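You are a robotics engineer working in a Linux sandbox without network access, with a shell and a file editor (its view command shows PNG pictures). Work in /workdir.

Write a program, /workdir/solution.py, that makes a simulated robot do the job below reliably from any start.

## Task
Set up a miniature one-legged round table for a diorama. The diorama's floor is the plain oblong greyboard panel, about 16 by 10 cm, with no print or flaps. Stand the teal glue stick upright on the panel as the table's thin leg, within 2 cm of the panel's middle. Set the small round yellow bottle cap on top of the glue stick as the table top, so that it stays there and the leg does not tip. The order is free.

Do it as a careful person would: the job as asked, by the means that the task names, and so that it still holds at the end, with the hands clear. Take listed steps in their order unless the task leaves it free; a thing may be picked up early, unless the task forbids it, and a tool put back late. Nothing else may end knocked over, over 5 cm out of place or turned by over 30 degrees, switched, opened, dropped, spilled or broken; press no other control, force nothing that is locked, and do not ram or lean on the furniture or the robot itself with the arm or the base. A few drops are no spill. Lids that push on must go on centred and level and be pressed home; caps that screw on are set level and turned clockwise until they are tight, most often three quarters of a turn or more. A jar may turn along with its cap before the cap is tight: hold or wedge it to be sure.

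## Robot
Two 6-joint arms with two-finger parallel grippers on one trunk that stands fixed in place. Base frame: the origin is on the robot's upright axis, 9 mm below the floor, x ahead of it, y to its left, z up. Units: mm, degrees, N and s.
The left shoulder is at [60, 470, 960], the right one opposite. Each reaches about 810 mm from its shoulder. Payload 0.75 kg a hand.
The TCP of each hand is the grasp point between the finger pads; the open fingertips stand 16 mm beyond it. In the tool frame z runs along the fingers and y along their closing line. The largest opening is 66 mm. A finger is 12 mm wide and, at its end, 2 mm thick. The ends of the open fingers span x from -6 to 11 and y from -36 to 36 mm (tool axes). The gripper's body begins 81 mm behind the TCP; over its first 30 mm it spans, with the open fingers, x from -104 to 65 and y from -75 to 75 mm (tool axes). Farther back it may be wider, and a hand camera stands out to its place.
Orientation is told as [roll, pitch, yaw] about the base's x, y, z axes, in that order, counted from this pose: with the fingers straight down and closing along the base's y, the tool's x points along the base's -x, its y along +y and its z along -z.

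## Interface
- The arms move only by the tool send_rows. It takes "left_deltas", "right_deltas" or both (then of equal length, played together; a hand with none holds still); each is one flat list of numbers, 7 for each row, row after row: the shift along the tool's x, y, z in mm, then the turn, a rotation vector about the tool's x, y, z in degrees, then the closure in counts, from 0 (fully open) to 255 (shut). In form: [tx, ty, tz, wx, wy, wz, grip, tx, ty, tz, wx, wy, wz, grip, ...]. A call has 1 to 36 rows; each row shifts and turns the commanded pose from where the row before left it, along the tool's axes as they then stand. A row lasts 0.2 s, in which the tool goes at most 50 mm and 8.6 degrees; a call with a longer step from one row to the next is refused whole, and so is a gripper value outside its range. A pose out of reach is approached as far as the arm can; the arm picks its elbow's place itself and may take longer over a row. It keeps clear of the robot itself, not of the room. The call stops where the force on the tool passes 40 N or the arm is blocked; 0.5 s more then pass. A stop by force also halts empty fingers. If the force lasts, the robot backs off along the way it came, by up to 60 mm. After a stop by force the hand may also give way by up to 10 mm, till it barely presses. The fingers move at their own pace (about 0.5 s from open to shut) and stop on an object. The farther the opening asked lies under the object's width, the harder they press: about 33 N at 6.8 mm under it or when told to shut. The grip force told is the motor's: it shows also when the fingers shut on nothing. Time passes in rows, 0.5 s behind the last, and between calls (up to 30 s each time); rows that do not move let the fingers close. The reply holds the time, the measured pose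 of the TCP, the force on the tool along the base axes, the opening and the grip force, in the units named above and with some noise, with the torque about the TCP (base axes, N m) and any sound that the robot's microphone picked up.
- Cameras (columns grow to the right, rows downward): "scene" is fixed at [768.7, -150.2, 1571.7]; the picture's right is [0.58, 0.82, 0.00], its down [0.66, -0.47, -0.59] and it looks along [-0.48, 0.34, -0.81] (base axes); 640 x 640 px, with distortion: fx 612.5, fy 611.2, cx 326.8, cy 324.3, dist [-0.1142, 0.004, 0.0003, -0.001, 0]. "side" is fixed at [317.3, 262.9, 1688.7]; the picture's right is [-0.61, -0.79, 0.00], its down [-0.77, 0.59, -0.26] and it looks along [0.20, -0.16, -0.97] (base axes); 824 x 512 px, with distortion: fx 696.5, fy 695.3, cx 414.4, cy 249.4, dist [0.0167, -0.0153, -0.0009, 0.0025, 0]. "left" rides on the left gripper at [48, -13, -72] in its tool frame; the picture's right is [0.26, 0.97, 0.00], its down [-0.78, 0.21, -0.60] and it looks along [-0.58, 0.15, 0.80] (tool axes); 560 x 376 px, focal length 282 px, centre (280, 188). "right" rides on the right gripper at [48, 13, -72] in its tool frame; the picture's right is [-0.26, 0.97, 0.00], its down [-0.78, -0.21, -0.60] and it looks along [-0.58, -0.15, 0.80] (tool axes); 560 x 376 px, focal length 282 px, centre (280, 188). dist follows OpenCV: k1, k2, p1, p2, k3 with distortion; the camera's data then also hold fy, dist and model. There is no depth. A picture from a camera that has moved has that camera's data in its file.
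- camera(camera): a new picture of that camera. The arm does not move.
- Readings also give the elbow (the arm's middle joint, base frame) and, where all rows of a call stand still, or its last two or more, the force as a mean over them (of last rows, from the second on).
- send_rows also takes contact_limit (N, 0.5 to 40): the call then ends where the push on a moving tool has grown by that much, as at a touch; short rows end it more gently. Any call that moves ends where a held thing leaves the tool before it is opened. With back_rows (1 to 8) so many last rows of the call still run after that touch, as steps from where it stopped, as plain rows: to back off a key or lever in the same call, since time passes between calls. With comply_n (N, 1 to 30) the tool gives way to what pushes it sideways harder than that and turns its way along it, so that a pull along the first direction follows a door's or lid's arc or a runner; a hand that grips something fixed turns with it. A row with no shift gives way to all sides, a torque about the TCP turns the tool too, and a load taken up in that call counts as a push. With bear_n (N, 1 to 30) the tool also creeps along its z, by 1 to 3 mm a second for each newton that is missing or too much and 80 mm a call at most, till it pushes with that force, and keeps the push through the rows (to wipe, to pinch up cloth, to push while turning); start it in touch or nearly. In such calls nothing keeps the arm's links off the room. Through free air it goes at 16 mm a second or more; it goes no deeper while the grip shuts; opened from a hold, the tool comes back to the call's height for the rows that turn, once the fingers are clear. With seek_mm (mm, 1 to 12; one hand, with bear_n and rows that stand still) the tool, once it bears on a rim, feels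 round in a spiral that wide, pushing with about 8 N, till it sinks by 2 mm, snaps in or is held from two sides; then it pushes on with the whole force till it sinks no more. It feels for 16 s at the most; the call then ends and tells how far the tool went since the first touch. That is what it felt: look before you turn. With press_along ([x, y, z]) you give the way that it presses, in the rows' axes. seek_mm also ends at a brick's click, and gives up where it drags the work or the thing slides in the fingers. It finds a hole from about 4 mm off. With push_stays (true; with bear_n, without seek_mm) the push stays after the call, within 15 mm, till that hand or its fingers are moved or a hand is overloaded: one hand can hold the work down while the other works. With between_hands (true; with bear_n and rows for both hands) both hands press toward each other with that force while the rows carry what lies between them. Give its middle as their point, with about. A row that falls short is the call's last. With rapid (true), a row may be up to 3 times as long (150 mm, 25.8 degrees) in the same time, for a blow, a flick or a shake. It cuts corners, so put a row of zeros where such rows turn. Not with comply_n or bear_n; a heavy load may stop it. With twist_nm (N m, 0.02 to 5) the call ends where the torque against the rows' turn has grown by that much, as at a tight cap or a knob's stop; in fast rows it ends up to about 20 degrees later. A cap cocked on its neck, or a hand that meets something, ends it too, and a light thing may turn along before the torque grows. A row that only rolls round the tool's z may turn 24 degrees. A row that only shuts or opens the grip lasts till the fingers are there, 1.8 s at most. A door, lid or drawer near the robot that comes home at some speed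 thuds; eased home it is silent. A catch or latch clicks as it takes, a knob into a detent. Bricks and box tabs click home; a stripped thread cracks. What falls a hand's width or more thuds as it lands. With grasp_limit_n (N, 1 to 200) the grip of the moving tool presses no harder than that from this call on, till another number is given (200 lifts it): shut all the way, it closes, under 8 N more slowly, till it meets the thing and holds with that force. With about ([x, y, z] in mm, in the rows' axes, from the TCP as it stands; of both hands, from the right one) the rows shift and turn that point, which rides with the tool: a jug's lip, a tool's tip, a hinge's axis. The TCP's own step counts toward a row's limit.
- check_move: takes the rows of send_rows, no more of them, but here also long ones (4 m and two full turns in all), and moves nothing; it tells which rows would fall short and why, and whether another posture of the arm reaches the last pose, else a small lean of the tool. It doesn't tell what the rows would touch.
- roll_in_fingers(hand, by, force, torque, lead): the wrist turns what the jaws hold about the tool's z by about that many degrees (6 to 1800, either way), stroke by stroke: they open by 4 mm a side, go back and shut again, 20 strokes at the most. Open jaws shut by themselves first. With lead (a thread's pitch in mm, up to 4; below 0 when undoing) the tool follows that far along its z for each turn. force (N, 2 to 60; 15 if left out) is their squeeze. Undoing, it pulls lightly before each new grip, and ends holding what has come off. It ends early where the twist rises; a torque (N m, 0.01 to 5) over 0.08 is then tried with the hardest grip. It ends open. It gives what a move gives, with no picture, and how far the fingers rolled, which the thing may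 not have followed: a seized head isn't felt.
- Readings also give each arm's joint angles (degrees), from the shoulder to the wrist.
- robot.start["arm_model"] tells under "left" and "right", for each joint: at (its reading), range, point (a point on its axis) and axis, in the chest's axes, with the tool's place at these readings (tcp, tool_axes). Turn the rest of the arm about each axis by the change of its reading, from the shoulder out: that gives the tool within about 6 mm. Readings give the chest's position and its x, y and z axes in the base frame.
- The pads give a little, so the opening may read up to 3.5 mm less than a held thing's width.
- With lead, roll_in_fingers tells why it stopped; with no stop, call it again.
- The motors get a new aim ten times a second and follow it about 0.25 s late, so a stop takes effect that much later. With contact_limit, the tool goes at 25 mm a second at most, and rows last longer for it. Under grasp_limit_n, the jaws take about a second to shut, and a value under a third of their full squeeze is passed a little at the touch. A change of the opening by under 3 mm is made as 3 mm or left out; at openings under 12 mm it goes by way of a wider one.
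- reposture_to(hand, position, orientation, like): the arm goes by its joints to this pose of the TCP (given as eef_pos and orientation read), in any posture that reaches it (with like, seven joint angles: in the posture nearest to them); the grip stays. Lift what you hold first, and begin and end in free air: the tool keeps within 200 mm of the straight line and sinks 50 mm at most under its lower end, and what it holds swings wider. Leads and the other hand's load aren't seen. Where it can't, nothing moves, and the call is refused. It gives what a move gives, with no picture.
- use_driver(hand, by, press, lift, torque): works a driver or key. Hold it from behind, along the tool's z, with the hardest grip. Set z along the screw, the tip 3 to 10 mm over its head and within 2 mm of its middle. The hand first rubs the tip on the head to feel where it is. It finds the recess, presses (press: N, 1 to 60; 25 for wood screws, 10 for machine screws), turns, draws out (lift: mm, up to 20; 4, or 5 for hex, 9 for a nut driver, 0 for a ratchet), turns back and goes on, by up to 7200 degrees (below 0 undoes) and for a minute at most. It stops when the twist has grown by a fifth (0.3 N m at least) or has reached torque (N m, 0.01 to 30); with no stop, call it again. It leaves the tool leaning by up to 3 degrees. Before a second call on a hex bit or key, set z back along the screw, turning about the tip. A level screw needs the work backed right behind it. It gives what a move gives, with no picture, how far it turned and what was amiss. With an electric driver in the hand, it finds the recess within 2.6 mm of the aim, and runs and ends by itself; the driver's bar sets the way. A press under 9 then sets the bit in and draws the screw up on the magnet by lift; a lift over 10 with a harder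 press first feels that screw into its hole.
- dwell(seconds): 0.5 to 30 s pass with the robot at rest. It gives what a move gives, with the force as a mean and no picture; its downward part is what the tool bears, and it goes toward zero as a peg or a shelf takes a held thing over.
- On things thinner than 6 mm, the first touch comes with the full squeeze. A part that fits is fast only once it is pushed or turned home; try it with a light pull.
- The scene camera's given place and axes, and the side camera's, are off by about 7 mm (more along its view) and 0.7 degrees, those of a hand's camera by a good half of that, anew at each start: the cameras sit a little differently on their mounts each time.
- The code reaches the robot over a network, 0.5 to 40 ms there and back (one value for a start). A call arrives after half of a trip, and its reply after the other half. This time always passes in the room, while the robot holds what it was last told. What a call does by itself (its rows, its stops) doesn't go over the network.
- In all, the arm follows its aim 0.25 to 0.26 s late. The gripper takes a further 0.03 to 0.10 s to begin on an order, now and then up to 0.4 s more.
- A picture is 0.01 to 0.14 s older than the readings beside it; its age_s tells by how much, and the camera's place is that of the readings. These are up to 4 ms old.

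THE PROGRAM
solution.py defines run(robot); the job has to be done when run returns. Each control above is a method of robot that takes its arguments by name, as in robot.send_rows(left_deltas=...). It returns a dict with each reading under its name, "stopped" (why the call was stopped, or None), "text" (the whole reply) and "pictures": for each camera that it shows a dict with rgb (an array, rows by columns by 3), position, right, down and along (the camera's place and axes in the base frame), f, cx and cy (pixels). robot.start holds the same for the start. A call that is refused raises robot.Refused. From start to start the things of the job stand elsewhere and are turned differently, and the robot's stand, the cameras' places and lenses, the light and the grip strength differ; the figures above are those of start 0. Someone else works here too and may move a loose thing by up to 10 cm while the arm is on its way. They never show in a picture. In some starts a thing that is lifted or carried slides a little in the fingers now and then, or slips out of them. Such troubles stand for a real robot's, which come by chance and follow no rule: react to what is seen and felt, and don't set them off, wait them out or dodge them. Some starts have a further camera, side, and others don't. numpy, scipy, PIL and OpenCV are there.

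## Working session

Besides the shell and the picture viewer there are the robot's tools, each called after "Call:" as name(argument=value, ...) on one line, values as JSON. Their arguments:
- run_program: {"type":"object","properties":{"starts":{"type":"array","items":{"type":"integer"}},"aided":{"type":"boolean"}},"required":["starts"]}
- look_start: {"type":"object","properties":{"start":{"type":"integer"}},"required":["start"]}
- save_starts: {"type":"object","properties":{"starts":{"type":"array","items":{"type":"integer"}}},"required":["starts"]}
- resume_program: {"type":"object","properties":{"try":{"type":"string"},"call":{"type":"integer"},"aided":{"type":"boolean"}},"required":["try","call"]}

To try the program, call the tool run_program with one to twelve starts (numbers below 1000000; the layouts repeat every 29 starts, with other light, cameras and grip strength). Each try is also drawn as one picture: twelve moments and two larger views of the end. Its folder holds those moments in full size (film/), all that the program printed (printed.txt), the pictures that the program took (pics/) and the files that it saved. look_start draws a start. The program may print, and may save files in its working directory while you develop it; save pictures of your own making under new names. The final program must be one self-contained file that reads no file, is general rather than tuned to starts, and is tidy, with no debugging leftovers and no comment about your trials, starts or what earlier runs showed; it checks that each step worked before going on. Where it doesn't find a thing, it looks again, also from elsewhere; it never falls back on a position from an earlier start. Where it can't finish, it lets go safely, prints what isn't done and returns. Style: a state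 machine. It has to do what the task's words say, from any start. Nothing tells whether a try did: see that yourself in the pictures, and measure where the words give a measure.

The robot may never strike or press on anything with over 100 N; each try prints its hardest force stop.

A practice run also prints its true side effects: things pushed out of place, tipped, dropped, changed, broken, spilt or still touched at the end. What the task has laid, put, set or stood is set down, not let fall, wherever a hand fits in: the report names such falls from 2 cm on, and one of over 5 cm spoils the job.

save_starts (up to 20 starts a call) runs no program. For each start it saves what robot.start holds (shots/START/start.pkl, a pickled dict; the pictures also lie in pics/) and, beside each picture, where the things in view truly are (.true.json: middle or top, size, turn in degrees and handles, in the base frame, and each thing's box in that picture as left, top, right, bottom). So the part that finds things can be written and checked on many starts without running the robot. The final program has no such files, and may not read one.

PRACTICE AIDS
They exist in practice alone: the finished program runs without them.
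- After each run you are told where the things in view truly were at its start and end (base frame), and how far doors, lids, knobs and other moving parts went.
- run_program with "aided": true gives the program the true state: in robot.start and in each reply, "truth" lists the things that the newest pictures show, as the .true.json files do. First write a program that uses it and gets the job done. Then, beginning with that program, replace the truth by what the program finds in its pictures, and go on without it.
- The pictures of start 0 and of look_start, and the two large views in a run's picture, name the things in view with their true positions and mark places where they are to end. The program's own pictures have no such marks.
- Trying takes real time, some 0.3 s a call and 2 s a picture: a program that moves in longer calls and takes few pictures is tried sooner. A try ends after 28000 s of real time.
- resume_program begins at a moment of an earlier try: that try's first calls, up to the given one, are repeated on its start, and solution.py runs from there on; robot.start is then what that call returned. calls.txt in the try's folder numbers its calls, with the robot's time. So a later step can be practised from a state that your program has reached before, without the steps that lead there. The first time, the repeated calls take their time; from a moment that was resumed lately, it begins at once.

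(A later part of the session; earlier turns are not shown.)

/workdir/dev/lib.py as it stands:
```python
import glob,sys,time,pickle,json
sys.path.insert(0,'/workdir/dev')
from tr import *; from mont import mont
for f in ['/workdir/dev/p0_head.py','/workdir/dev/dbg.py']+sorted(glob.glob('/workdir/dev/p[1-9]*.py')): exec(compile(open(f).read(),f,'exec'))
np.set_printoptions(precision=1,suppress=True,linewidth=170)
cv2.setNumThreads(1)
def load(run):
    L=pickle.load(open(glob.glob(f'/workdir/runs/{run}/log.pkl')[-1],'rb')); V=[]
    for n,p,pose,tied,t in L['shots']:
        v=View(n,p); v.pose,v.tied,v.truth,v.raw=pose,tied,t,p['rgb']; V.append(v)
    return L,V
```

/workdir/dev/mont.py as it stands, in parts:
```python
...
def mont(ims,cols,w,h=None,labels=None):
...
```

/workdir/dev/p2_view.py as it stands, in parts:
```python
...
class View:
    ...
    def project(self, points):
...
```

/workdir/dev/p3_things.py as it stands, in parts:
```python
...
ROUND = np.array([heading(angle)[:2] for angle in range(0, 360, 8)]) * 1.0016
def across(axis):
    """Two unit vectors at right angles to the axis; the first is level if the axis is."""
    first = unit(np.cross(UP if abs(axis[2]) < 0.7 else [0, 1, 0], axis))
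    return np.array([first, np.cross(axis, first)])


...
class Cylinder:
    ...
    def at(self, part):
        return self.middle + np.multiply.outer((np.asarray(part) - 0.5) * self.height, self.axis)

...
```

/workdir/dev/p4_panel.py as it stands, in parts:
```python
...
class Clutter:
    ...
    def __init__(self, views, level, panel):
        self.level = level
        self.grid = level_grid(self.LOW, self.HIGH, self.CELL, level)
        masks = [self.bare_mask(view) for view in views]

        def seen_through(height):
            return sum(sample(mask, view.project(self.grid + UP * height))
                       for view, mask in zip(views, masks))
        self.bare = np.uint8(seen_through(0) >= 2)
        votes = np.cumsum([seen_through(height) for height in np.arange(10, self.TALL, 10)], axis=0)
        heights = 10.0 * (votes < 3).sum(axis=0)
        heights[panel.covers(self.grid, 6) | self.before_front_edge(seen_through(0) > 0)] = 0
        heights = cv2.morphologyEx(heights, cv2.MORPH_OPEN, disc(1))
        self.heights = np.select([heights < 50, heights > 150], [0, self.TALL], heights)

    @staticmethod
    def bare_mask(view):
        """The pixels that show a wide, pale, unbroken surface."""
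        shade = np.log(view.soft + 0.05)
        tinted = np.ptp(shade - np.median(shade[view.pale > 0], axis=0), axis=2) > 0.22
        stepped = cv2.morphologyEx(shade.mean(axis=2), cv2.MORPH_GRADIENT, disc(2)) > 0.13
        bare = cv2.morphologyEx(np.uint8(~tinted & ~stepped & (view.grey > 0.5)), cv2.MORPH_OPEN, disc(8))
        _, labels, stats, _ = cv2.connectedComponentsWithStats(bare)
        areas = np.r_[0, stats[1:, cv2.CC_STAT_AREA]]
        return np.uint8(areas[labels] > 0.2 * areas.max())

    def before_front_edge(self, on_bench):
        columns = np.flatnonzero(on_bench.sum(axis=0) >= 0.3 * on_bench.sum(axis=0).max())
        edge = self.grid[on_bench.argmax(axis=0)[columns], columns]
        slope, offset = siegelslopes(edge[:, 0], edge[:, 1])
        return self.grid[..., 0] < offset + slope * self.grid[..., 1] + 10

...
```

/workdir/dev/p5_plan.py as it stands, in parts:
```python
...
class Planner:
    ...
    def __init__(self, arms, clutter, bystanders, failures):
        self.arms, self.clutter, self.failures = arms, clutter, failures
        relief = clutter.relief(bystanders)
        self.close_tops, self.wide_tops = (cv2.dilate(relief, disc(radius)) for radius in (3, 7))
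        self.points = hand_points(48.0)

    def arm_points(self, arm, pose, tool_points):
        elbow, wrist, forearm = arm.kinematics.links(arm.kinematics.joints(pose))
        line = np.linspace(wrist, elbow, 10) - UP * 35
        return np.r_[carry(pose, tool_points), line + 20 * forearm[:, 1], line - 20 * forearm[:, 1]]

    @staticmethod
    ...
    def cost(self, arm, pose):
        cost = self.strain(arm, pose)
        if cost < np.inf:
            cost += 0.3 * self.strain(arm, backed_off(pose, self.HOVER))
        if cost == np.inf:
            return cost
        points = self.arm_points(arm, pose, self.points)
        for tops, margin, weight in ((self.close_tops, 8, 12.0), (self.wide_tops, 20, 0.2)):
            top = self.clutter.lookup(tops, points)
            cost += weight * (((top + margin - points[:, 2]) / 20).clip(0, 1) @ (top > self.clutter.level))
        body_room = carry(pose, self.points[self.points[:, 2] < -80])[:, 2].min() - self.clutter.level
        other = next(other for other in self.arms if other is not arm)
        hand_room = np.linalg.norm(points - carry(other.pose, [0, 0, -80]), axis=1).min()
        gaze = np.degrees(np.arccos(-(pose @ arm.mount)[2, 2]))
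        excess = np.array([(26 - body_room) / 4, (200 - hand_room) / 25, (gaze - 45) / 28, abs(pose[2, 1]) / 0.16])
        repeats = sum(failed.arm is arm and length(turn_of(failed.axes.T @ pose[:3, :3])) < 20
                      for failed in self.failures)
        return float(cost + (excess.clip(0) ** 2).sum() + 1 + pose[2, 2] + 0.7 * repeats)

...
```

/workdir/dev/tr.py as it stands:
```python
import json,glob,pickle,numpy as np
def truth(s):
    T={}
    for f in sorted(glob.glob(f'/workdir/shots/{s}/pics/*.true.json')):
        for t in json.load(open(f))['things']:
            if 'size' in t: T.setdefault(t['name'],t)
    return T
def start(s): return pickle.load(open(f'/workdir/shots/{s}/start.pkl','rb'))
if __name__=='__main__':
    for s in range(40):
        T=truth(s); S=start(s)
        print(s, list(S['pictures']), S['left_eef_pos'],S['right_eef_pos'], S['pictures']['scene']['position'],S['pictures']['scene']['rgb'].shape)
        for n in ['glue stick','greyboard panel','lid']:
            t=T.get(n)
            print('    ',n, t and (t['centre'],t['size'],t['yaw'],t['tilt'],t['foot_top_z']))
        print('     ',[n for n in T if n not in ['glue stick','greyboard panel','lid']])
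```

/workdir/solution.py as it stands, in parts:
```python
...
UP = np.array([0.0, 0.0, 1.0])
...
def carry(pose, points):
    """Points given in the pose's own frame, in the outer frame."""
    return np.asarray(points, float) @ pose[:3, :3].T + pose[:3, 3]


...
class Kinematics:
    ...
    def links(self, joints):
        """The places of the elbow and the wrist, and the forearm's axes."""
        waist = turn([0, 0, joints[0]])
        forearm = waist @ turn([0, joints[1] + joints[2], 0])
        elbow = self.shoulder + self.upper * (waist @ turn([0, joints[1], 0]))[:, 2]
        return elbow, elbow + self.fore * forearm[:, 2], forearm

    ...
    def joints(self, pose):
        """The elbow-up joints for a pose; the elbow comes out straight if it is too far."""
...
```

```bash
        arm, kind = self.errand.arm, self.errand.thing.kind
        pose, thing = self.pick_pose(), self.things[kind]
        arm.aim_gap(2 * thing.radius + FINGER_PLAY)
        arm.move(backed_off(pose, 10), step=8)
        arm.move(pose, step=4, learn=False)
        arm.set_gap(0, kind.grip_force)
        dbg('   gripped', arm.gap, (arm.pose - pose)[:3, 3])  #DBG
        self.things[kind] = thing = replace(thing, size_doubt=0.004)
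        self.held = thing.moved(inverse(arm.pose))
        self.measure_held(self.look(arm.side))
        arm.move(shifted(arm.pose, UP * self.CARRY_GAP), step=8)
        self.check_grip()
        return State.CARRY

    def carry_over(self):
        arm, planner = self.errand.arm, self.planner(self.held.kind)
        self.carries += 1
        if self.carries > self.MOST_CARRIES:
            return State.GIVE_UP
        goal = shifted(planner.place_pose(arm, self.held, self.errand.goal), UP * self.CARRY_GAP)
        arm.move(*planner.route(arm, shifted(goal, UP * 10), self.held), goal, step=15)
        return State.ALIGN

    def align(self):
        views, goal = self.look(*self.cameras), self.errand.goal
        slid = self.measure_held(views)
        if self.errand.final and self.held.kind is STICK:
            near = self.panel.middle[:2]
            panel = find_panel(views, self.bench.height, [self.held.moved(self.errand.arm.pose)],
                               near - 230, near + 230)
            if panel.merit > 0.9:
                self.panel = panel
            goal = self.stick_goal()
        elif self.errand.final:
            stick = self.things[STICK].fit_resting(views)
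            if stick.evidence(views) < 0.6:
                stick = find_cylinder(stick, views, stick.lowest)
            if not stick or stick.lying or length((stick.middle - self.panel.middle)[:2]) > self.LEG_LEEWAY + 4:
                return self.put_aside()
            self.things[STICK] = stick
            dbg('  stick', versus(stick, views))  #DBG
            goal = self.cap_goal()
        moved = length(goal.middle - self.errand.goal.middle)
        self.errand = replace(self.errand, goal=goal)
        if max(moved, slid) > 10:
            return State.CARRY
        return State.SEAT_CAP if self.errand.final and self.held.kind is CAP else State.SET_DOWN

    def put_aside(self):
        """Change the errand: the held thing goes to the nearest free place on the bench."""
        thing = self.held.moved(self.errand.arm.pose)
        places = self.planner(thing.kind).resting_places(thing)
        goal = min(places, key=lambda place: length(place.middle - thing.middle), default=None)
        if goal is None:
            return State.GIVE_UP
        self.errand = replace(self.errand, goal=goal, final=False)
        return State.CARRY

    def set_down(self):
        arm = self.errand.arm
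        arm.move(shifted(self.place_pose(), UP * 9), step=6)
        if self.measure_held(self.look(arm.side)) > 6:
            return State.CARRY
        pose = self.place_pose()
        arm.move(shifted(pose, UP * -1.5), step=3, learn=False)
        short = arm.pose[2, 3] - pose[2, 3]
        if short > 1.5:
            arm.sink(self.held.middle, min(short + 1, 6))
        dbg('   set', (arm.pose - pose)[:3, 3])  #DBG
        return State.RELEASE

    def seat_cap(self):
        arm = self.errand.arm
        arm.move(shifted(self.place_pose(), UP * 9), step=6)
        views = self.look(arm.side, *(name for name in self.cameras if name not in self.arms))
        slid = self.measure_held(views)
        stick = self.things[STICK] = self.things[STICK].fit_resting(self.views[-7:], reach=5)
        dbg('  stick', versus(stick, self.views[-7:]), 'cap-stick', self.held.moved(arm.pose).middle - stick.middle, 'true', true_offset())  #DBG
        self.errand = replace(self.errand, goal=self.cap_goal())
        if slid > 6 or stick.evidence(views) < 0.3 or arm.aim_over(self.held.foot, stick.top) > 1.0:
            return State.CARRY
        arm.sink(self.held.foot, carry(arm.pose, self.held.foot)[2] - stick.top[2] + 6)
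        self.measure_held(self.look(arm.side))
        cap = self.held.moved(arm.pose)
        dbg('  seated', cap.foot - stick.top, cap.tilt, 'true', true_offset())  #DBG
        if cap.foot[2] > stick.top[2] - 2 or cap.tilt > self.LEVEL_CAP:
            self.balks += 1
            if self.balks < 3:
                return State.CARRY
        return State.RELEASE

    def release(self):
        arm = self.errand.arm
        thing = self.things[self.held.kind] = self.held.moved(arm.pose)
        arm.set_gap(2 * thing.radius + FINGER_PLAY if thing.lying else FULL_GAP)
        if arm.gap < 2 * thing.radius + 8:
            raise Setback("the fingers did not open")
        self.held = None
        arm.move(backed_off(arm.pose, Planner.HOVER), step=10)
        arm.aim_gap(FULL_GAP)
        return State.SURVEY

    def recover(self):
        if self.holding():
            self.errand.arm.rise_afresh(25)
            return State.CARRY
        self.held = None
        if self.errand:
            self.failures.append(self.errand)
        for arm in self.arms.values():
            arm.set_gap(FULL_GAP)
            arm.rise_afresh(max(self.bench.height + 170 - arm.pose[2, 3], 5))
        return State.SURVEY

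    def give_up(self):
        with contextlib.suppress(Setback, self.robot.Refused):
            if self.holding():
                arm, planner = self.errand.arm, self.planner(self.held.kind)
                pose = planner.place_pose(arm, self.held, self.errand.thing)
                arm.move(*planner.route(arm, shifted(pose, UP * 20), self.held), pose, step=8)
        for arm in self.arms.values():
            with contextlib.suppress(Setback, self.robot.Refused):
                arm.set_gap(FULL_GAP)
                arm.rise_afresh(max(self.bench.height + 200 - arm.pose[2, 3], 5))
        print("Not done: %s." % self.left_to_do)
        return State.END


def run(robot):
    return debug_run(Job(robot))  #DBG
    Job(robot).run()
E
cat > dev/dbg.py <<'E'
import time, pickle, traceback  #DBG
LAGS, SHOTS, TAG, TRUTH, LINES = [], [], [''], {}, []  #DBG
def dbg(*a):  #DBG
    LINES.append(' '.join(str(np.round(x, 1).tolist() if isinstance(x, (np.ndarray, float, np.floating)) else x) for x in a))  #DBG
def note_shot(job, view, reply):  #DBG
    TRUTH.update({t['name']: t for t in reply.get('truth') or []})  #DBG
    arm = job.arms.get(view.name)  #DBG
    SHOTS.append((view, reply['pictures'][view.name], dict(truth={n: TRUTH.get(n) for n in ('lid', 'glue stick', 'greyboard panel')}, tag=TAG[0], then=view.pose, mount=arm and arm.mount, joints=arm and arm.joints, gap=arm and arm.gap)))  #DBG
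    if not view.fixed or not view.tied: dbg('   view', len(SHOTS) - 1, view.name, view.tied, view.info, job.bench.height, arm.offsets if arm else '')  #DBG
def versus(b, views=()):  #DBG
    if b is None: return None  #DBG
    t = TRUTH.get('lid' if b.kind is CAP else 'glue stick')  #DBG
    r = lambda x: np.round(x, 1).tolist()  #DBG
    return f"{r(b.middle)} tilt {r(b.tilt)} d {r(2 * b.radius)} h {r(b.height)} sup {r([b.support(v) for v in views])}" + (f" ERR {r(b.middle - t['centre'])} true tilt {t['tilt']} {t['size']}" if t else '')  #DBG
def true_offset():  #DBG
    return np.subtract(TRUTH['lid']['centre'], TRUTH['glue stick']['centre']) if 'lid' in TRUTH and 'glue stick' in TRUTH else None  #DBG
def debug_run(job):  #DBG
    try: job.run()  #DBG
    finally:  #DBG
        open('debug.txt', 'w').write('\n'.join(LINES) + '\n')  #DBG
        pickle.dump(dict(height=job.bench.height, lags=LAGS, shots=[(v.name, p, v.pose, v.tied, t) for v, p, t in SHOTS]), open('log.pkl', 'wb'))  #DBG
E
python - <<'E'
s=open('dev/p0_head.py').read()
s=s.replace("import itertools\nfrom dataclasses import dataclass, replace\n","import contextlib\nimport itertools\nfrom dataclasses import dataclass, replace\nfrom enum import Enum, auto\n")
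s=s.replace('''def make_pose(''','''def swing_between(first, second):
    """The smallest rotation that takes one unit vector to another."""
    normal = np.cross(first, second)
    return turn(unit(normal) * np.degrees(np.arctan2(length(normal), first @ second)))


def make_pose(''')
s=s.replace('''def hand_axes(yaw, lean=0.0, side_lean=0.0):''','''def hand_axes(yaw, lean):''').replace(" @ turn([side_lean, 0, 0])","")
open('dev/p0_head.py','w').write(s)
s=open('dev/p3_things.py').read()
s=s.replace('''    def fit(self, views,''','''    def evidence(self, views):
        return sum(self.support(view) for view in views)

    def silhouette(self, view):
        """The corners of the whole thing's outline in a view, with a little to spare."""
        rim = ROUND @ across(self.axis) * (self.radius + 3)
        return cv2.convexHull(np.int32(view.project(np.r_[self.at(-0.03) + rim, self.at(1.03) + rim])))

    def fit(self, views,''')
s=s.replace("return sum(body.support(view) for view in views) + ring","return body.evidence(views) + ring").replace("and sum(body.support(view) for view in views) > 0.9]","and body.evidence(views) > 0.9]")
open('dev/p3_things.py','w').write(s)
s=open('dev/p4_panel.py').read()
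s=s.replace("def surface_maps(views, grid, cell):","def surface_maps(views, grid, cell, things):")
s=s.replace('''        plain = cv2.erode(1 - hidden''','''        for thing in things:
            cv2.fillConvexPoly(hidden, thing.silhouette(view), 1)
        plain = cv2.erode(1 - hidden''')
s=s.replace("def find_panel(views, level, low","def find_panel(views, level, things, low").replace("surface_maps(views, grid, cell))","surface_maps(views, grid, cell, things))")
open('dev/p4_panel.py','w').write(s)
E
sed -i 's/find_panel(V,h)/find_panel(V,h,[])/g' dev/pan.py dev/pan2.py
cat > dev/build.sh <<'E'
cd /workdir; cat dev/p0_head.py dev/dbg.py dev/p[1-9]*.py > solution.py
E
sh dev/build.sh
cat > dev/plan.py <<'E'
from mk import *
import lib
for s in map(int,sys.argv[1:]):
    B=bench(s,('scene','left','right','side')); V=[v for v in B.views if v.tied]; S=start(s); T=truth(s)
    J=Job(type('R',(),{'start':S})); J.bench=B; J.views=V
    for n,a in J.arms.items():
        a.note_view(View(n,S['pictures'][n])); sg=1 if n=='left' else -1
        a.joints=a.kinematics.joints(make_pose([290,sg*320,1110],hand_axes(-sg*45,17)))
    st=find_cylinder(J.things[STICK],V,B.height); cap=J.find_cap(st); P=T['greyboard panel']
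    J.panel=Panel(np.r_[P['centre'][:2],B.height+2],P['yaw'],np.array([80,45]),1); J.things={STICK:st,CAP:cap}
    C=J.clutter=Clutter(V,B.height,J.panel); C.clear_away(st); C.clear_away(cap)
    C.heights[C.heights>200]=0
    lib.LINES.clear(); t=time.time(); o=[]
    for K,goal in ((STICK,J.stick_goal),(CAP,J.cap_goal)):
        for i in range(3):
            p=J.planner(K); e=p.plan(J.things[K],goal()); g=grip_pose(e.thing,e.axes); a=e.arm
            q2=a.joints_for(p.place_pose(a,e.thing.moved(inverse(g)),e.goal))
            o.append(lib.LINES[-1].split(' to ')[0][7:]+f" q{a.joints_for(g)[2:].astype(int)}{q2[2:].astype(int)}"+('' if e.final else f' RELAY({lib.LINES[-2].split()[1]}) {e.goal.middle[:2]} {e.goal.axis}'))
            J.things[K]=e.goal
            if e.final: break
    print(s,'L' if st.lying else 'S',' | '.join(o),'%.1fs'%(time.time()-t),flush=True)
E
cd dev; export OMP_NUM_THREADS=1; python plan.py $(seq 0 14) > /tmp/o1 2>&1 & python plan.py $(seq 15 28) > /tmp/o2 2>&1; wait; cat /tmp/o1 /tmp/o2 | sed 's/glue //g;s/bottle //g;s/  */ /g'
```

```text
0 S stick 0.2 left 15.0 0.1 q[84 0 48 1][63 -4 57 18] | cap 17.8 left 37.5 2.0 q[ 47 11 32 -17][ 84 -23 29 35] 1.9s
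1 S stick 0.9 left -30.0 0.4 q[70 28 76 60][ 60 26 49 124] | cap 15.3 right 37.5 1.7 q[ 81 37 70 -130][ 44 20 45 -33] 1.7s
2 S stick 1.6 right -45.0 0.9 q[ 55 32 30 134][ 58 -49 65 -82] | cap 17.4 right -30.0 2.3 q[ 51 -30 76 -67][ 61 -27 56 -117] 1.2s
3 S stick 4.2 left -45.0 3.4 q[ 51 39 36 122][ 57 42 35 118] | cap 12.4 right -30.0 0.6 q[ 80 -38 45 -90][56 31 74 87] 1.9s
4 L stick 7.3 left 90.0 0.0 q[ 63 0 65 -13][ 65 0 64 -137] RELAY(inf) [400. 70.] [0. 1. 0.] | stick 2.6 left -60.0 0.9 q[ 87 -39 38 79][59 70 55 76] | cap 20.7 right 15.0 0.1 q[ 76 7 44 -23][56 2 53 -7] RELAY(29.6) [400. 0.] [0. 0. 1.] | cap 16.0 left -30.0 0.4 q[59 33 54 99][ 51 13 51 151] 4.8s
5 L stick 10.9 left 120.0 1.0 q[ 82 19 26 -32][54 -9 37 16] RELAY(inf) [450. 0.] [ 0.5 -0.9 0. ] | stick 4.9 right -60.0 2.8 q[ 49 33 59 -98][ 53 -71 28 -94] | cap 20.8 right 45.0 2.5 q[ 72 38 82 -133][39 -5 36 7] 2.7s
6 S stick 0.2 left 7.5 0.0 q[105 0 48 2][56 -2 67 16] | cap 18.3 left 37.5 2.4 q[43 0 32 0][ 84 -34 34 55] 2.4s
7 L stick 2.8 left -60.0 1.4 q[ 92 28 22 -46][62 65 70 66] | cap 18.5 right 37.5 1.5 q[ 53 16 29 -24][43 -3 43 5] 1.3s
8 L stick 50.2 left -120.0 2.4 q[55 33 54 83][ 62 -28 42 -120] RELAY(inf) [400. 0.] [-0. -1. 0.] | stick 1.9 right -60.0 0.8 q[ 73 33 39 -67][ 65 -55 88 -54] | cap 12.1 right -30.0 0.6 q[106 -48 30 -89][ 72 -31 71 -79] 4.0s
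9 L stick 2.5 left -60.0 1.2 q[ 88 -40 46 99][62 64 72 64] | cap 16.8 right -30.0 0.4 q[ 59 33 52 100][ 45 -10 51 -158] 2.1s
10 L stick 2.8 left -60.0 1.8 q[ 98 -33 20 50][70 54 88 52] | cap 12.5 left -30.0 1.0 q[ 51 22 43 134][65 28 84 63] 1.9s
11 S stick 1.1 left -37.5 0.4 q[68 36 79 61][ 55 27 40 133] | cap 15.9 right 45.0 2.5 q[ 62 54 35 -82][ 53 -12 29 16] 1.2s
12 S stick 0.0 left 7.5 0.0 q[ 69 3 64 -29][71 -1 63 13] | cap 15.8 left 37.5 2.8 q[41 -1 35 2][ 64 -37 80 105] 2.1s
13 S stick 0.3 left 15.0 0.1 q[57 1 57 -6][56 -3 58 14] | cap 23.0 left 45.0 6.1 q[ 35 37 35 -53][ 79 -53 35 79] 1.4s
14 S stick 0.0 left 7.5 0.0 q[94 0 53 -4][72 -1 61 13] | cap 14.8 left 37.5 2.1 q[45 -6 32 9][ 96 -36 30 56] 2.0s
15 S stick 0.2 left 7.5 0.2 q[100 -7 53 55][70 -2 61 18] | cap 13.3 left -30.0 1.3 q[ 48 14 41 152][ 91 -18 34 -145] 1.7s
16 S stick 2.1 left -45.0 0.6 q[66 48 69 72][ 49 23 29 148] | cap 19.9 right 45.0 2.5 q[ 58 -52 58 101][46 -4 32 6] 1.5s
17 S stick 1.2 left -37.5 0.5 q[ 63 40 52 100][ 56 36 49 113] | cap 25.8 right -30.0 1.9 q[ 45 -8 40 -164][ 61 -31 46 -110] RELAY(29.4) [500. -70.] [0. 0. 1.] | cap 19.4 left 37.5 3.6 q[ 37 13 36 -21][ 63 -14 35 22] 1.9s
18 S stick 3.1 right -45.0 2.3 q[ 42 19 30 152][ 62 -46 34 -111] | cap 13.4 right -30.0 0.5 q[ 69 33 41 110][ 45 16 52 146] 1.5s
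19 S stick 1.5 left 22.5 1.0 q[89 -8 36 18][53 -3 51 7] | cap 15.2 right 37.5 1.7 q[ 80 -34 73 134][ 44 11 42 -18] 2.4s
20 L stick 62.1 left -75.0 54.9 q[ 50 3 88 155][ 58 16 63 -81] RELAY(114.2) [500. 140.] [-0.9 -0.5 0. ] | stick 2.4 left -60.0 1.0 q[ 63 34 61 -96][58 66 68 70] | cap 16.8 right 15.0 0.1 q[80 -8 43 27][57 2 52 -7] RELAY(17.9) [400. 0.] [0. 0. 1.] | cap 12.3 left -30.0 0.4 q[59 33 54 98][ 63 -21 50 -136] 6.9s
21 S stick 1.1 right -30.0 0.7 q[ 58 -17 44 -144][ 62 -32 63 -93] | cap 15.2 right -30.0 0.3 q[ 94 -37 55 -62][ 59 -31 67 -95] 2.1s
22 S stick 1.4 left 7.5 1.2 q[ 89 5 56 -38][54 -1 69 12] | cap 16.4 left -30.0 1.4 q[ 48 8 40 163][ 62 30 65 100] 2.1s
23 L stick 2.5 right -60.0 0.8 q[ 56 28 47 -61][ 62 -70 58 -73] | cap 14.2 right 37.5 1.7 q[ 76 37 72 -125][ 66 11 34 -18] 1.7s
24 S stick 5.7 left -60.0 1.3 q[64 53 90 52][ 36 -54 23 -116] | cap 15.4 right -30.0 0.5 q[ 85 40 36 100][ 58 -30 64 -101] 3.4s
25 L stick 20.0 left 135.0 6.8 q[ 36 25 29 -49][ 47 -50 66 115] RELAY(inf) [500. 70.] [-0.5 -0.9 0. ] | stick 2.8 right -52.5 1.7 q[ 50 14 30 -21][ 55 -57 67 -77] | cap 13.4 right -30.0 0.4 q[ 73 36 44 101][ 46 29 70 105] 1.8s
26 L stick 78.8 left -82.5 70.2 q[ 78 14 56 -38][52 -5 63 41] RELAY(83.6) [400. 0.] [0. 1. 0.] | stick 2.2 left -60.0 0.8 q[ 74 -34 39 68][64 65 71 65] | cap 18.0 right 37.5 1.7 q[ 66 -40 69 115][ 48 6 40 -11] 4.0s
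27 S stick 1.9 left -45.0 0.6 q[69 47 73 66][ 50 27 30 142] | cap 18.0 right 37.5 1.6 q[ 65 -44 58 101][ 47 7 41 -12] 2.2s
Traceback (most recent call last):
 File "/workdir/dev/plan.py", line 16, in <module>
 p=J.planner(K); e=p.plan(J.things[K],goal()); g=grip_pose(e.thing,e.axes); a=e.arm
 ~~~~~~^^^^^^^^^^^^^^^^^^^^
 File "/workdir/dev/p5_plan.py", line 134, in plan
 raise Setback("no arm can move the %s" % thing.kind.name)
lib.Setback: no arm can move the stick
```

```bash
cd /workdir && python - <<'E'
s=open('dev/p5_plan.py').read()
s=s.replace('''    def arm_points(self, arm, pose, tool_points):
        elbow, wrist, forearm = arm.kinematics.links(arm.kinematics.joints(pose))
        line = np.linspace(wrist, elbow, 10) - UP * 35
        return np.r_[carry(pose, tool_points), line + 20 * forearm[:, 1], line - 20 * forearm[:, 1]]
''','''    @staticmethod
    def arm_points(arm, pose, tool_points):
        """The hand's and the forearm's points; all but the fingertips with room to spare below."""
        elbow, wrist, forearm = arm.kinematics.links(arm.kinematics.joints(pose))
        line = np.linspace(wrist, elbow, 10) - UP * 50
        hand = carry(pose, tool_points) - np.outer((-0.25 * tool_points[:, 2]).clip(0, 15), UP)
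        return np.r_[hand, line + 20 * forearm[:, 1], line - 20 * forearm[:, 1]]
''')
s=s.replace("((self.close_tops, 8, 12.0), (self.wide_tops, 20, 0.2))","((self.close_tops, 0, 12.0), (self.wide_tops, 8, 0.2))")
s=s.replace("for radius in (3, 7))","for radius in (2, 7))")
open('dev/p5_plan.py','w').write(s)
s=open('dev/p4_panel.py').read()
s=s.replace("self.bare = np.uint8(seen_through(0) >= 2)","self.bare = np.uint8(seen_through(0) > 0)").replace("self.before_front_edge(seen_through(0) > 0)","self.before_front_edge()")
s=s.replace("def before_front_edge(self, on_bench):","def before_front_edge(self):").replace("on_bench.","self.bare.")
open('dev/p4_panel.py','w').write(s)
E
sh dev/build.sh; cd dev; export OMP_NUM_THREADS=1; python plan.py 0 4 8 13 > /tmp/o1 2>&1 & python plan.py 17 20 26 28 > /tmp/o2 2>&1; wait; cat /tmp/o1 /tmp/o2 | sed 's/glue //g;s/bottle //g;s/  */ /g'
```

```text
0 S stick 0.2 left 15.0 0.1 q[84 0 48 1][63 -4 57 18] | cap 3.5 left 37.5 2.0 q[ 47 11 32 -17][ 84 -23 29 35] 1.0s
4 L stick 7.3 left 90.0 0.0 q[ 63 0 65 -13][ 65 0 64 -137] RELAY(inf) [400. 70.] [0. 1. 0.] | stick 2.6 left -60.0 0.9 q[ 87 -39 38 79][59 70 55 76] | cap 6.4 right 15.0 0.1 q[ 75 10 46 -36][56 2 53 -7] RELAY(15.2) [400. 0.] [0. 0. 1.] | cap 1.7 left -30.0 0.4 q[59 33 54 99][ 51 13 51 151] 4.6s
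8 L stick 50.2 left -120.0 2.4 q[55 33 54 83][ 62 -28 42 -120] RELAY(inf) [400. 0.] [-0. -1. 0.] | stick 1.9 right -60.0 0.8 q[ 73 33 39 -67][ 65 -55 88 -54] | cap 0.6 right 7.5 0.2 q[ 89 8 50 -69][ 73 1 64 -14] 3.2s
13 S stick 0.3 left 15.0 0.1 q[57 1 57 -6][56 -3 58 14] | cap 8.7 left 45.0 6.1 q[ 35 37 35 -53][ 79 -53 35 79] 1.6s
17 S stick 1.2 left -37.5 0.5 q[ 63 40 52 100][ 56 36 49 113] | cap 10.4 right 30.0 1.9 q[43 1 41 -1][52 3 36 -5] RELAY(15.0) [500. 0.] [0. 0. 1.] | cap 3.4 left 37.5 2.0 q[ 50 37 44 -66][ 63 -14 35 22] 1.9s
20 L stick 30.6 left -75.0 23.4 q[ 50 3 88 155][ 58 16 63 -81] RELAY(81.5) [500. 140.] [-0.9 -0.5 0. ] | stick 2.4 left -60.0 1.0 q[ 63 34 61 -96][58 66 68 70] | cap 5.6 right 15.0 0.1 q[ 78 -11 45 40][57 2 52 -7] RELAY(5.9) [400. 0.] [0. 0. 1.] | cap 1.0 left 22.5 0.4 q[ 61 18 48 -49][56 -4 56 10] 6.4s
26 L stick 41.8 left -82.5 33.8 q[ 78 14 56 -38][ 59 6 61 -52] RELAY(42.6) [450. 70.] [-1. 0. 0.] | stick 2.3 left -60.0 0.9 q[ 75 36 44 -81][64 65 71 65] | cap 3.7 right 37.5 1.7 q[ 66 -40 69 115][ 48 6 40 -11] 3.6s
Traceback (most recent call last):
 File "/workdir/dev/plan.py", line 16, in <module>
 p=J.planner(K); e=p.plan(J.things[K],goal()); g=grip_pose(e.thing,e.axes); a=e.arm
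 ~~~~~~^^^^^^^^^^^^^^^^^^^^
 File "/workdir/dev/p5_plan.py", line 137, in plan
 raise Setback("no arm can move the %s" % thing.kind.name)
lib.Setback: no arm can move the stick
```

Call:
run_program(starts=[58,67], aided=true)

```text
start 58: the program ran to its end; ended at 202 s after 111 calls; force stops 0; side effects: none; picture: runs/009_start58/film.png
truly, at the start (base frame, mm): glue stick middle [519.0, 312.0, 856.0], turned -166.0 degrees; greyboard panel middle [508.0, 151.0, 810.0], turned 129.0 degrees; lid middle [516.0, -33.0, 815.0], turned 91.0 degrees; water bottle middle [442.0, 574.0, 915.0], turned 19.0 degrees; lot stamp middle [566.0, 419.0, 846.0], turned -179.0 degrees; blank wall middle [642.0, -125.0, 809.0], turned to 0.0 degrees (shut 0.0, open 90.0); blank wall middle [666.0, 316.0, 814.0], turned to 0.0 degrees (shut 0.0, open 90.0); blank wall middle [664.0, 315.0, 812.0], turned to 0.0 degrees (shut 0.0, open 90.0); blank wall middle [664.0, 310.0, 811.0], turned to 0.0 degrees (shut 0.0, open 90.0); blank wall middle [663.0, 310.0, 809.0], turned to 0.0 degrees (shut 0.0, open 90.0); blank wall middle [713.0, -64.0, 809.0], turned to 0.0 degrees (shut 0.0, open 90.0); tape roll middle [731.0, 81.0, 881.0], turned to 0.0 degrees (shut 0.0, open 360.0); grey card tray middle [693.0, 520.0, 826.0], turned 101.0 degrees; greyboard blank middle [708.0, -130.0, 809.0], turned 85.0 degrees; blank wall middle [717.0, 387.0, 811.0], turned to -0.0 degrees (shut 0.0, open 90.0); blank wall middle [721.0, 392.0, 814.0], turned to -0.0 degrees (shut 0.0, open 90.0)
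truly, at the end (base frame, mm): glue stick middle [512.0, 139.0, 858.0], turned 133.0 degrees; greyboard panel middle [508.0, 151.0, 810.0], turned 129.0 degrees; lid middle [516.0, -33.0, 815.0], turned 91.0 degrees; tape roll middle [731.0, 81.0, 881.0], turned to 0.0 degrees (shut 0.0, open 360.0); blank wall middle [663.0, 310.0, 809.0], turned to 0.0 degrees (shut 0.0, open 90.0); blank wall middle [664.0, 310.0, 811.0], turned to 0.0 degrees (shut 0.0, open 90.0); blank wall middle [664.0, 315.0, 812.0], turned to 0.0 degrees (shut 0.0, open 90.0); blank wall middle [666.0, 316.0, 814.0], turned to 0.0 degrees (shut 0.0, open 90.0); tape dispenser middle [763.0, 81.0, 856.0], turned -1.0 degrees; blank wall middle [739.0, 255.0, 809.0], turned to 0.0 degrees (shut 0.0, open 90.0); blank wall middle [739.0, 259.0, 812.0], turned to 0.0 degrees (shut 0.0, open 90.0); blank wall middle [741.0, 261.0, 814.0], turned to 0.0 degrees (shut 0.0, open 90.0); blank wall middle [741.0, 257.0, 811.0], turned to 0.0 degrees (shut 0.0, open 90.0); lot stamp middle [566.0, 419.0, 846.0], turned -179.0 degrees; tape strip end middle [812.0, 80.0, 891.0], turned -1.0 degrees; greyboard blank middle [730.0, 324.0, 812.0], turned 98.0 degrees
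truly, parts that move: blank wall turns from 0 (shut) to 90 (open) degrees: 0 at the start, 0 to 0 on the way, 0 at the end; blank wall turns from 0 (shut) to 90 (open) degrees: 0 at the start, 0 to 0 on the way, 0 at the end; blank wall turns from 0 (shut) to 90 (open) degrees: 0 at the start, 0 to 0 on the way, 0 at the end; blank wall turns from 0 (shut) to 90 (open) degrees: 0 at the start, 0 to 0 on the way, 0 at the end; blank wall turns from 0 (shut) to 90 (open) degrees: 0 at the start, 0 to 0 on the way, 0 at the end; blank wall turns from 0 (shut) to 90 (open) degrees: 0 at the start, 0 to 0 on the way, 0 at the end; tape roll turns from 0 (shut) to 360 (open) degrees: 0 at the start, 0 to 0 on the way, 0 at the end; blank wall turns from 0 (shut) to 90 (open) degrees: -0 at the start, -0 to -0 on the way, -0 at the end
Not done: the stick does not stand at the panel's middle with the cap on it.

start 67: the program ran to its end; ended at 213 s after 99 calls; force stops 0; side effects: none; picture: runs/009_start67/film.png
truly, at the start (base frame, mm): glue stick middle [483.0, 226.0, 810.0], turned -177.0 degrees; greyboard panel middle [437.0, 56.0, 798.0], turned -21.0 degrees; lid middle [518.0, -107.0, 804.0], turned 85.0 degrees; blank wall middle [638.0, -154.0, 798.0], turned to 0.0 degrees (shut 0.0, open 90.0); grey cord middle [499.0, -442.0, 799.0]; greyboard blank middle [703.0, -167.0, 798.0], turned 79.0 degrees; blank wall middle [690.0, -232.0, 798.0], turned to 0.0 degrees (shut 0.0, open 90.0); water bottle middle [472.0, 456.0, 904.0], turned 168.0 degrees; blank wall middle [716.0, -102.0, 798.0], turned to 0.0 degrees (shut 0.0, open 90.0)
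truly, at the end (base frame, mm): glue stick middle [436.0, 57.0, 851.0], turned 94.0 degrees; greyboard panel middle [437.0, 56.0, 798.0], turned -21.0 degrees; lid middle [518.0, -107.0, 804.0], turned 85.0 degrees; water bottle middle [472.0, 456.0, 904.0], turned 168.0 degrees; lot stamp middle [620.0, 335.0, 835.0], turned 175.0 degrees; blank wall middle [638.0, -154.0, 798.0], turned to 0.0 degrees (shut 0.0, open 90.0); grey cord middle [499.0, -442.0, 799.0]; blank wall middle [690.0, -232.0, 798.0], turned to 0.0 degrees (shut 0.0, open 90.0); greyboard blank middle [703.0, -167.0, 798.0], turned 79.0 degrees; blank wall middle [711.0, 276.0, 800.0], turned to 0.0 degrees (shut 0.0, open 90.0); blank wall middle [710.0, 275.0, 798.0], turned to 0.0 degrees (shut 0.0, open 90.0); blank wall middle [712.0, 280.0, 801.0], turned to 0.0 degrees (shut 0.0, open 90.0); blank wall middle [713.0, 281.0, 803.0], turned to 0.0 degrees (shut 0.0, open 90.0); tape dispenser middle [717.0, -345.0, 844.0], turned 1.0 degrees; blank wall middle [716.0, -102.0, 798.0], turned to 0.0 degrees (shut 0.0, open 90.0); tape roll middle [751.0, 41.0, 869.0], turned to 0.0 degrees (shut 0.0, open 360.0)
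truly, parts that move: blank wall turns from 0 (shut) to 90 (open) degrees: 0 at the start, 0 to 0 on the way, 0 at the end; blank wall turns from 0 (shut) to 90 (open) degrees: 0 at the start, 0 to 0 on the way, 0 at the end; blank wall turns from 0 (shut) to 90 (open) degrees: 0 at the start, 0 to 0 on the way, 0 at the end; blank wall turns from 0 (shut) to 90 (open) degrees: 0 at the start, 0 to 0 on the way, 0 at the end; blank wall turns from 0 (shut) to 90 (open) degrees: 0 at the start, 0 to 0 on the way, 0 at the end; blank wall turns from 0 (shut) to 90 (open) degrees: 0 at the start, 0 to 0 on the way, 0 at the end; blank wall turns from 0 (shut) to 90 (open) degrees: 0 at the start, 0 to 0 on the way, 0 at the end; blank wall turns from 0 (shut) to 90 (open) degrees: 0 at the start, 0 to 0 on the way, 0 at the end
Setback in APPROACH: the glue stick is not seen where it was
Not done: the table is not set up: the panel, the stick and the cap were not all found.
```

```bash
cd /workdir && cat > dev/d.sh <<'E'
# usage: d.sh run 'regex' [sed range]
grep -E "$2" /workdir/runs/$1/debug.txt | sed -n "${3:-1,\$}p" | sed 's/\.0\b//g; s/, / /g; s/^  */ /'
E
sh dev/d.sh 009_start58 '^[A-Z]|panel|stick|cap|close|held|grip|set|move' 1,48; echo ======; sh dev/d.sh 009_start67 '^[A-Z]|panel|stick|close|held|grip|set'
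```

```text
BEGIN 1 s
SURVEY 3 s
 move left [290 320 1121.5] miss [-1.2 1.4 7.5] [-0.6 -1.2 -0.3] F 14.5 q [-30 -15 94 -3 83 11]
 move right [290 -320 1121.5] miss [-1 -1.9 8.5] [0.7 -1.6 0.3] F 14.7 q [31 -17 96 3 81 -15]
 panel [507.6 149.9] 131 [158 86] merit 1.62
 stick [519 311.9 859.8] tilt 0 d 25.6 h 95.6 sup [1 0.9 0 0.6] ERR [0 -0.1 3.8] true tilt 0 [27 26 95] 
 cap [516.9 -33.6 817.8] tilt 0 d 31.3 h 11.7 sup [0.9 0.7 0.8 0.9] ERR [0.9 -0.6 2.8] true tilt 0 [32 32 13]
DECIDE 11 s
 plan glue stick 0.2 left 15 0.1 to [507.6 149.9 861.8] [0 0 1] True
APPROACH 12 s
 move left [501.5 318.3 965] miss [2.1 -0.6 0.1] [-0.1 -0.4 0.4] F 16.7 q [-20 25 82 2 57 -3]
 close [519 312 859.7] tilt 0 d 25.9 h 95.5 sup [1 0.9 0 0.6 0.5] ERR [-0 0 3.7] true tilt 0 [27 26 95]
 move left [512 314.5 922.9] miss [-2.1 -0.4 0.2] [-0.1 0.4 0.3] F 5.4 q [-20 29 84 1 52 -3]
 close [518.9 311.9 859.9] tilt 0 d 25.9 h 95.9 sup [1 0.9 0 0.6 0.5 0.8] ERR [-0.1 -0.1 3.9] true tilt 0 [27 26 95]
GRASP 14 s
 move left [516.4 312.8 905.2] miss [0.7 -0.3 -0.5] [-0 0 -0.2] F 5.7 q [-19 32 84 1 50 -3]
 move left [519 311.9 895.2] miss [1 -0.4 0.3] [-0.1 0.1 -0.1] F 6.1 q [-19 33 83 1 48 -3]
 gripped 25.2 [1.2 -0.5 0.3]
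 held [9.9 0.8 33.1] [-13.8 -0 -55.6] tilt 1.2 [0.4] gap 25.2 [518.9 312.4 860.4] tilt 1.2 d 25.9 h 95.9 sup [] ERR [-0.1 0.4 3.4] true tilt 1 [27 26 95]
 move left [519.5 311.4 922.9] miss [-2.5 -0 -8.8] [0.2 1.2 -0.1] F 9.5 q [-19 32 81 1 53 -2]
CARRY 14 s
 move left [508.3 148.3 924.3] miss [-2 -2.6 -1.2] [-0.1 -0 -0.8] F 4.9 q [-36 44 59 0 63 2]
ALIGN 14 s
 held [10.9 1.2 33.8] [-16.1 -0.4 -55] tilt 2.3 [0.7 0.3 0.3 -0.3] gap 25.2 [505.9 147.7 887.9] tilt 2.3 d 25.9 h 95.9 sup [] ERR [-0.1 0.7 3.9] true tilt 1 [27 26 95]
 panel [733.6 173.9] 0 [152 92] merit 0.03
SET_DOWN 17 s
 move left [507.7 148.5 906.4] miss [1.2 -0.1 -6] [0.5 0.3 0.3] F 24.8 q [-36 44 64 -0 56 2]
 held [11.6 0.5 33.8] [-20.3 0.4 -53.6] tilt 5.1 [0.4] gap 25.2 [507.2 150.3 864] tilt 5.1 d 25.9 h 95.9 sup [] ERR [-0.8 0.3 2] true tilt 1 [27 26 95]
 move left [506.2 150 896.2] miss [-0.7 1.5 1.6] [0 -0.1 -0.1] F 22.6 q [-36 41 72 -0 47 3]
 set [-0.7 1.5 0.1]
RELEASE 18 s
 move left [485 168.4 967.9] miss [0.7 0.8 6.3] [-0.4 -0.4 -0] F 9.5 q [-35 31 72 -1 55 3]
SURVEY 18 s
 move left [290 320 1122.2] miss [-2.9 1.8 7.7] [-0.9 -1.4 -0.2] F 9.6 q [-30 -16 94 -3 84 11]
 panel [431.2 -398.3] 86 [172 106] merit 0.54
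 stick [512.4 147 861.1] tilt 0 d 25.8 h 97.3 sup [1 0.9 0.2 0.7] ERR [0.4 0 3.1] true tilt 0 [27 26 95] 
 cap [516.9 -33.4 818.2] tilt 0 d 31.4 h 11.5 sup [0.9 0.7 0.8 0.9] ERR [0.9 -0.4 3.2] true tilt 0 [32 32 13]
 move left [300 170 1142.4] miss [3.5 -1.1 2.1] [-0.8 -0.2 -0.3] F 20.9 q [-55 15 59 8 100 -57]
 move right [300 -170 1142.4] miss [1.3 -0.2 0.3] [0.1 -0.2 -0.3] F 21.7 q [57 14 60 -9 99 55]
 panel [430.4 -397.2] 88 [172 102] merit 0.48
 stick [512.4 147.1 861.2] tilt 0 d 25.7 h 97.6 sup [1 0.9 0.2 0.7 1 0.9 0.9 -1] ERR [0.4 0.1 3.2] true tilt 0 [27 26 95] 
 cap [517 -33.4 818.3] tilt 0 d 31.3 h 11.8 sup [0.9 0.7 0.8 0.9 0.9 0.9 0.3 0.9] ERR [1 -0.4 3.3] true tilt 0 [32 32 13]
 move left [340 400 1142.4] miss [-0.1 -0.6 -1.8] [0 0.3 0.3] F 16.5 q [-16 -10 88 3 88 -9]
 move right [340 -400 1142.4] miss [-0.4 2 -0.1] [0.1 0.1 0.2] F 16.9 q [17 -11 87 -3 86 6]
 panel [615 -554] 90 [164 106] merit 0.62
 stick [512.5 147 861.3] tilt 0 d 25.6 h 97.7 sup [1 0.9 0.1 0.7 1 0.9 0.9 -1 1 1 0 0.7] ERR [0.5 0 3.3] true tilt 0 [27 26 95] 
 cap [516.9 -33.4 818.3] tilt 0 d 31.3 h 11.6 sup [0.9 0.7 0.8 0.9 0.9 0.9 0.3 0.9 0.9 0.3 1 0.9] ERR [0.9 -0.4 3.3] true tilt 0 [32 32 13]
 move left [400 200 1112.4] miss [-4.2 0 1.3] [0.4 -0.1 0] F 21.6 q [-41 20 59 5 92 -24]
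======
BEGIN 1 s
SURVEY 3 s
 panel [435.4 57.5] 158 [158 86] merit 1.57
 stick [482.6 227.7 810.4] tilt 90 d 24.9 h 104.2 sup [1 0.9 0 0.9] ERR [-0.4 1.7 0.4] true tilt 90 [25 25 103] 
DECIDE 11 s
 plan glue stick 4.1 left -60 2.9 to [435.4 57.5 852.1] [0 0 1] True
APPROACH 11 s
 close [482.8 227.5 810.5] tilt 90 d 25.1 h 104.3 sup [1 1 0 0.9 -0.9] ERR [-42.2 -31.5 0.5] true tilt 90 [25 25 103]
RECOVER 12 s
SURVEY 12 s
 panel [435.4 57.5] 158 [158 86] merit 1.63
 stick [523.7 261.7 810.8] tilt 90 d 24.9 h 104.8 sup [1 0.9 0 0.9] ERR [-1.3 2.7 0.8] true tilt 90 [25 25 103] 
DECIDE 21 s
 plan glue stick 12.1 left -105 1.5 to [450 70 810.8] [-1 0 0] False
APPROACH 23 s
 close [524.1 261.4 810.5] tilt 90 d 24.4 h 105.4 sup [1 0.9 0 0.9 1] ERR [-0.9 2.4 0.5] true tilt 90 [25 25 103]
 close [524 261.1 810.5] tilt 90 d 24.3 h 105.8 sup [1 0.9 0 0.9 1 1] ERR [-1 2.1 0.5] true tilt 90 [25 25 103]
GRASP 24 s
 gripped 23.9 [1.9 -1 -0.3]
 held [-25.5 -0 0.2] [55.6 0.7 14] tilt 88.9 [1] gap 23.9 [525.3 259.5 811.1] tilt 88.9 d 24.3 h 105.8 sup [] ERR [-0.7 1.5 1.1] true tilt 90 [25 25 103]
CARRY 25 s
ALIGN 25 s
 held [-26.7 0.2 2.3] [56.3 -0.1 10.5] tilt 87 [0.2 1 0 0] gap 23.6 [452.2 68.8 835.1] tilt 87 d 24.3 h 105.8 sup [] ERR [0.2 0.8 1.1] true tilt 88 [25 25 103]
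SET_DOWN 27 s
 held [-26.8 0.4 2.9] [56.3 -0.4 10.5] tilt 89.9 [1] gap 23.6 [451.3 71.1 816.8] tilt 89.9 d 24.3 h 105.8 sup [] ERR [1.3 1.1 0.8] true tilt 91 [25 25 103]
 set [1.5 -0.2 1.2]
RELEASE 27 s
SURVEY 27 s
 panel [436.5 60.3] 158 [158 92] merit 0.55
 stick [450.8 70.7 812.8] tilt 90 d 24.6 h 105.1 sup [0.6 0.7 0 1] ERR [-0.2 0.7 0.8] true tilt 90 [25 25 103] 
DECIDE 35 s
 plan glue stick 2.1 left -60 0.9 to [436.5 60.3 853.1] [0 0 1] True
APPROACH 36 s
 close [451 71 812.8] tilt 90 d 24.6 h 104.9 sup [0.5 0.7 0 1 1] ERR [-0 1 0.8] true tilt 90 [25 25 103]
 close [451.1 71.1 812.8] tilt 90 d 24.6 h 105 sup [0.6 0.7 0 1 1 1] ERR [0.1 1.1 0.8] true tilt 90 [25 25 103]
GRASP 37 s
 gripped 23.9 [-0.4 -0.6 1.3]
 held [-21.3 0.8 24.3] [49.9 -0.6 -28.2] tilt 90.5 [0.6] gap 23.9 [451 71.4 813] tilt 90.5 d 24.6 h 105 sup [] ERR [0 1.4 2] true tilt 90 [25 25 103]
CARRY 38 s
ALIGN 38 s
 held [-21.3 -0.7 23.3] [50.3 1.2 -27.5] tilt 2.8 [0.6 0.5 0 0.6] gap 23.9 [445.3 58.7 885.4] tilt 2.8 d 24.6 h 105 sup [] ERR [1.3 1.7 1.4] true tilt 1 [25 25 103]
 panel [435.9 57.7] 158 [158 88] merit 0.55
SET_DOWN 41 s
 held [-21.2 0.3 23] [50.1 -0.3 -27.9] tilt 1.7 [0.5] gap 23.9 [437.5 61.4 863.1] tilt 1.7 d 24.6 h 105 sup [] ERR [0.5 2.4 2.1] true tilt 2 [25 25 103]
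 set [-0.2 0.4 0.2]
RELEASE 41 s
SURVEY 41 s
 panel [436.5 60.3] 158 [158 92] merit 0.25
 stick [435.8 57.7 852.6] tilt 0 d 24.4 h 104.1 sup [0.9 1 0 0.6] ERR [-0.2 0.7 1.6] true tilt 0 [25 25 103] 
 panel [436.9 61.2] 158 [158 94] merit 0.30
 stick [435.8 57.9 852.3] tilt 0 d 24.3 h 103.6 sup [0.9 1 0 0.6 1 0.3 1 0.6] ERR [-0.2 0.9 1.3] true tilt 0 [25 25 103] 
 panel [436.5 60.3] 158 [158 92] merit 0.32
 stick [435.9 57.9 852.2] tilt 0 d 24.3 h 103.4 sup [0.9 1 0 0.6 1 0.2 1 0.6 0.9 0.3 0 0.7] ERR [-0.1 0.9 1.2] true tilt 0 [25 25 103] 
 panel [376 491] 90 [154 104] merit 0.32
 stick [435.6 57.8 851.4] tilt 0 d 24.3 h 105.8 sup [0.8 1 0 0.6 1 0.3 1 0.6 0.9 0.3 0 0.6 0.9 1 1 0.6] ERR [-0.4 0.8 0.4] true tilt 0 [25 25 103] 
GIVE_UP 91 s
```

```bash
cd /workdir && sh dev/d.sh 009_start58 'stick' 7,9; cat > dev/show.py <<'E'
from lib import *
def draw(v,bodies=(),crop=None,scale=1):
    im=cv2.resize(v.raw[...,::-1].copy(),None,fx=scale,fy=scale,interpolation=cv2.INTER_CUBIC)
    for c,col in (('teal',(0,0,255)),('yellow',(255,0,255))):
        for p in v.outlines[c]: cv2.circle(im,np.intp((p+.5)*scale),0 if scale<3 else 1,col,-1)
    for b in bodies:
        ring=ROUND@across(b.axis)*b.radius
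        for part in {0,*np.ravel(b.kind.bands)}:
            cv2.polylines(im,[np.int32((v.project(b.at(part)+ring)+.5)*scale)],True,(0,255,0),1)
    if crop is not None:
        c=np.intp(v.project(np.array(crop[0],float))*scale); r=crop[1]*scale
        im=cv2.getRectSubPix(im,(2*r,2*r),tuple(map(float,c)))
    return im
def body(v,n):
    t=v.truth['truth'][n]; return t and np.array(t['centre'])
if __name__=='__main__':
    L,V=load(sys.argv[1]); idx=list(map(int,sys.argv[2:]))
    print([(i,v.name,v.truth['tag'][:3]) for i,v in enumerate(V) if not v.fixed and v.truth['tag']!='SURVEY'])
    cv2.imwrite('/workdir/v/a.png',mont([draw(V[i]) for i in idx],3,560,376,[f"{i} {V[i].name} {V[i].truth['tag']}" for i in idx]))
E
cd dev; export OMP_NUM_THREADS=1; python show.py 009_start58 8 9 10 12 15 17; python - <<'E'
from lib import *
L,V=load('009_start58'); print([(v.truth['truth']['glue stick']['centre'][:2],v.truth['truth']['glue stick']['yaw'],v.truth['truth']['glue stick']['tilt']) for v in V[15::2]])
E
```

```text
 plan glue stick 490.6 left 15 0.1 to [400 0 861.3] [0 0 1] False
[(1, 'left', 'BEG'), (2, 'right', 'BEG'), (8, 'left', 'APP'), (9, 'left', 'APP'), (10, 'left', 'GRA'), (12, 'left', 'ALI'), (13, 'right', 'ALI'), (15, 'left', 'SET'), (32, 'left', 'APP'), (33, 'left', 'APP'), (34, 'left', 'GRA'), (36, 'left', 'ALI'), (37, 'right', 'ALI'), (40, 'left', 'ALI'), (41, 'right', 'ALI'), (44, 'left', 'ALI'), (45, 'right', 'ALI'), (48, 'left', 'ALI'), (49, 'right', 'ALI'), (52, 'left', 'ALI'), (53, 'right', 'ALI'), (56, 'left', 'ALI'), (57, 'right', 'ALI'), (60, 'left', 'ALI'), (61, 'right', 'ALI'), (64, 'left', 'ALI'), (65, 'right', 'ALI')]
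[([508.0, 150.0], 174.0, 1), ([512.0, 147.0], 174.0, 0), ([512.0, 147.0], 174.0, 0), ([512.0, 147.0], 174.0, 0), ([512.0, 147.0], 174.0, 0), ([512.0, 147.0], 174.0, 0), ([512.0, 147.0], 174.0, 0), ([512.0, 147.0], 174.0, 0), ([512.0, 147.0], 174.0, 0), ([512.0, 147.0], 174.0, 0), ([396.0, 0.0], 153.0, 4), ([396.0, 0.0], 153.0, 4), ([406.0, -3.0], 148.0, 22), ([406.0, -3.0], 148.0, 22), ([400.0, -12.0], 95.0, 32), ([400.0, -12.0], 95.0, 32), ([391.0, -14.0], 105.0, 48), ([391.0, -14.0], 105.0, 48), ([398.0, -2.0], 143.0, 6), ([398.0, -2.0], 143.0, 6), ([399.0, -2.0], 147.0, 22), ([399.0, -2.0], 147.0, 22), ([400.0, -10.0], 95.0, 32), ([400.0, -10.0], 95.0, 32), ([393.0, -12.0], 103.0, 47), ([393.0, -12.0], 103.0, 47)]
```

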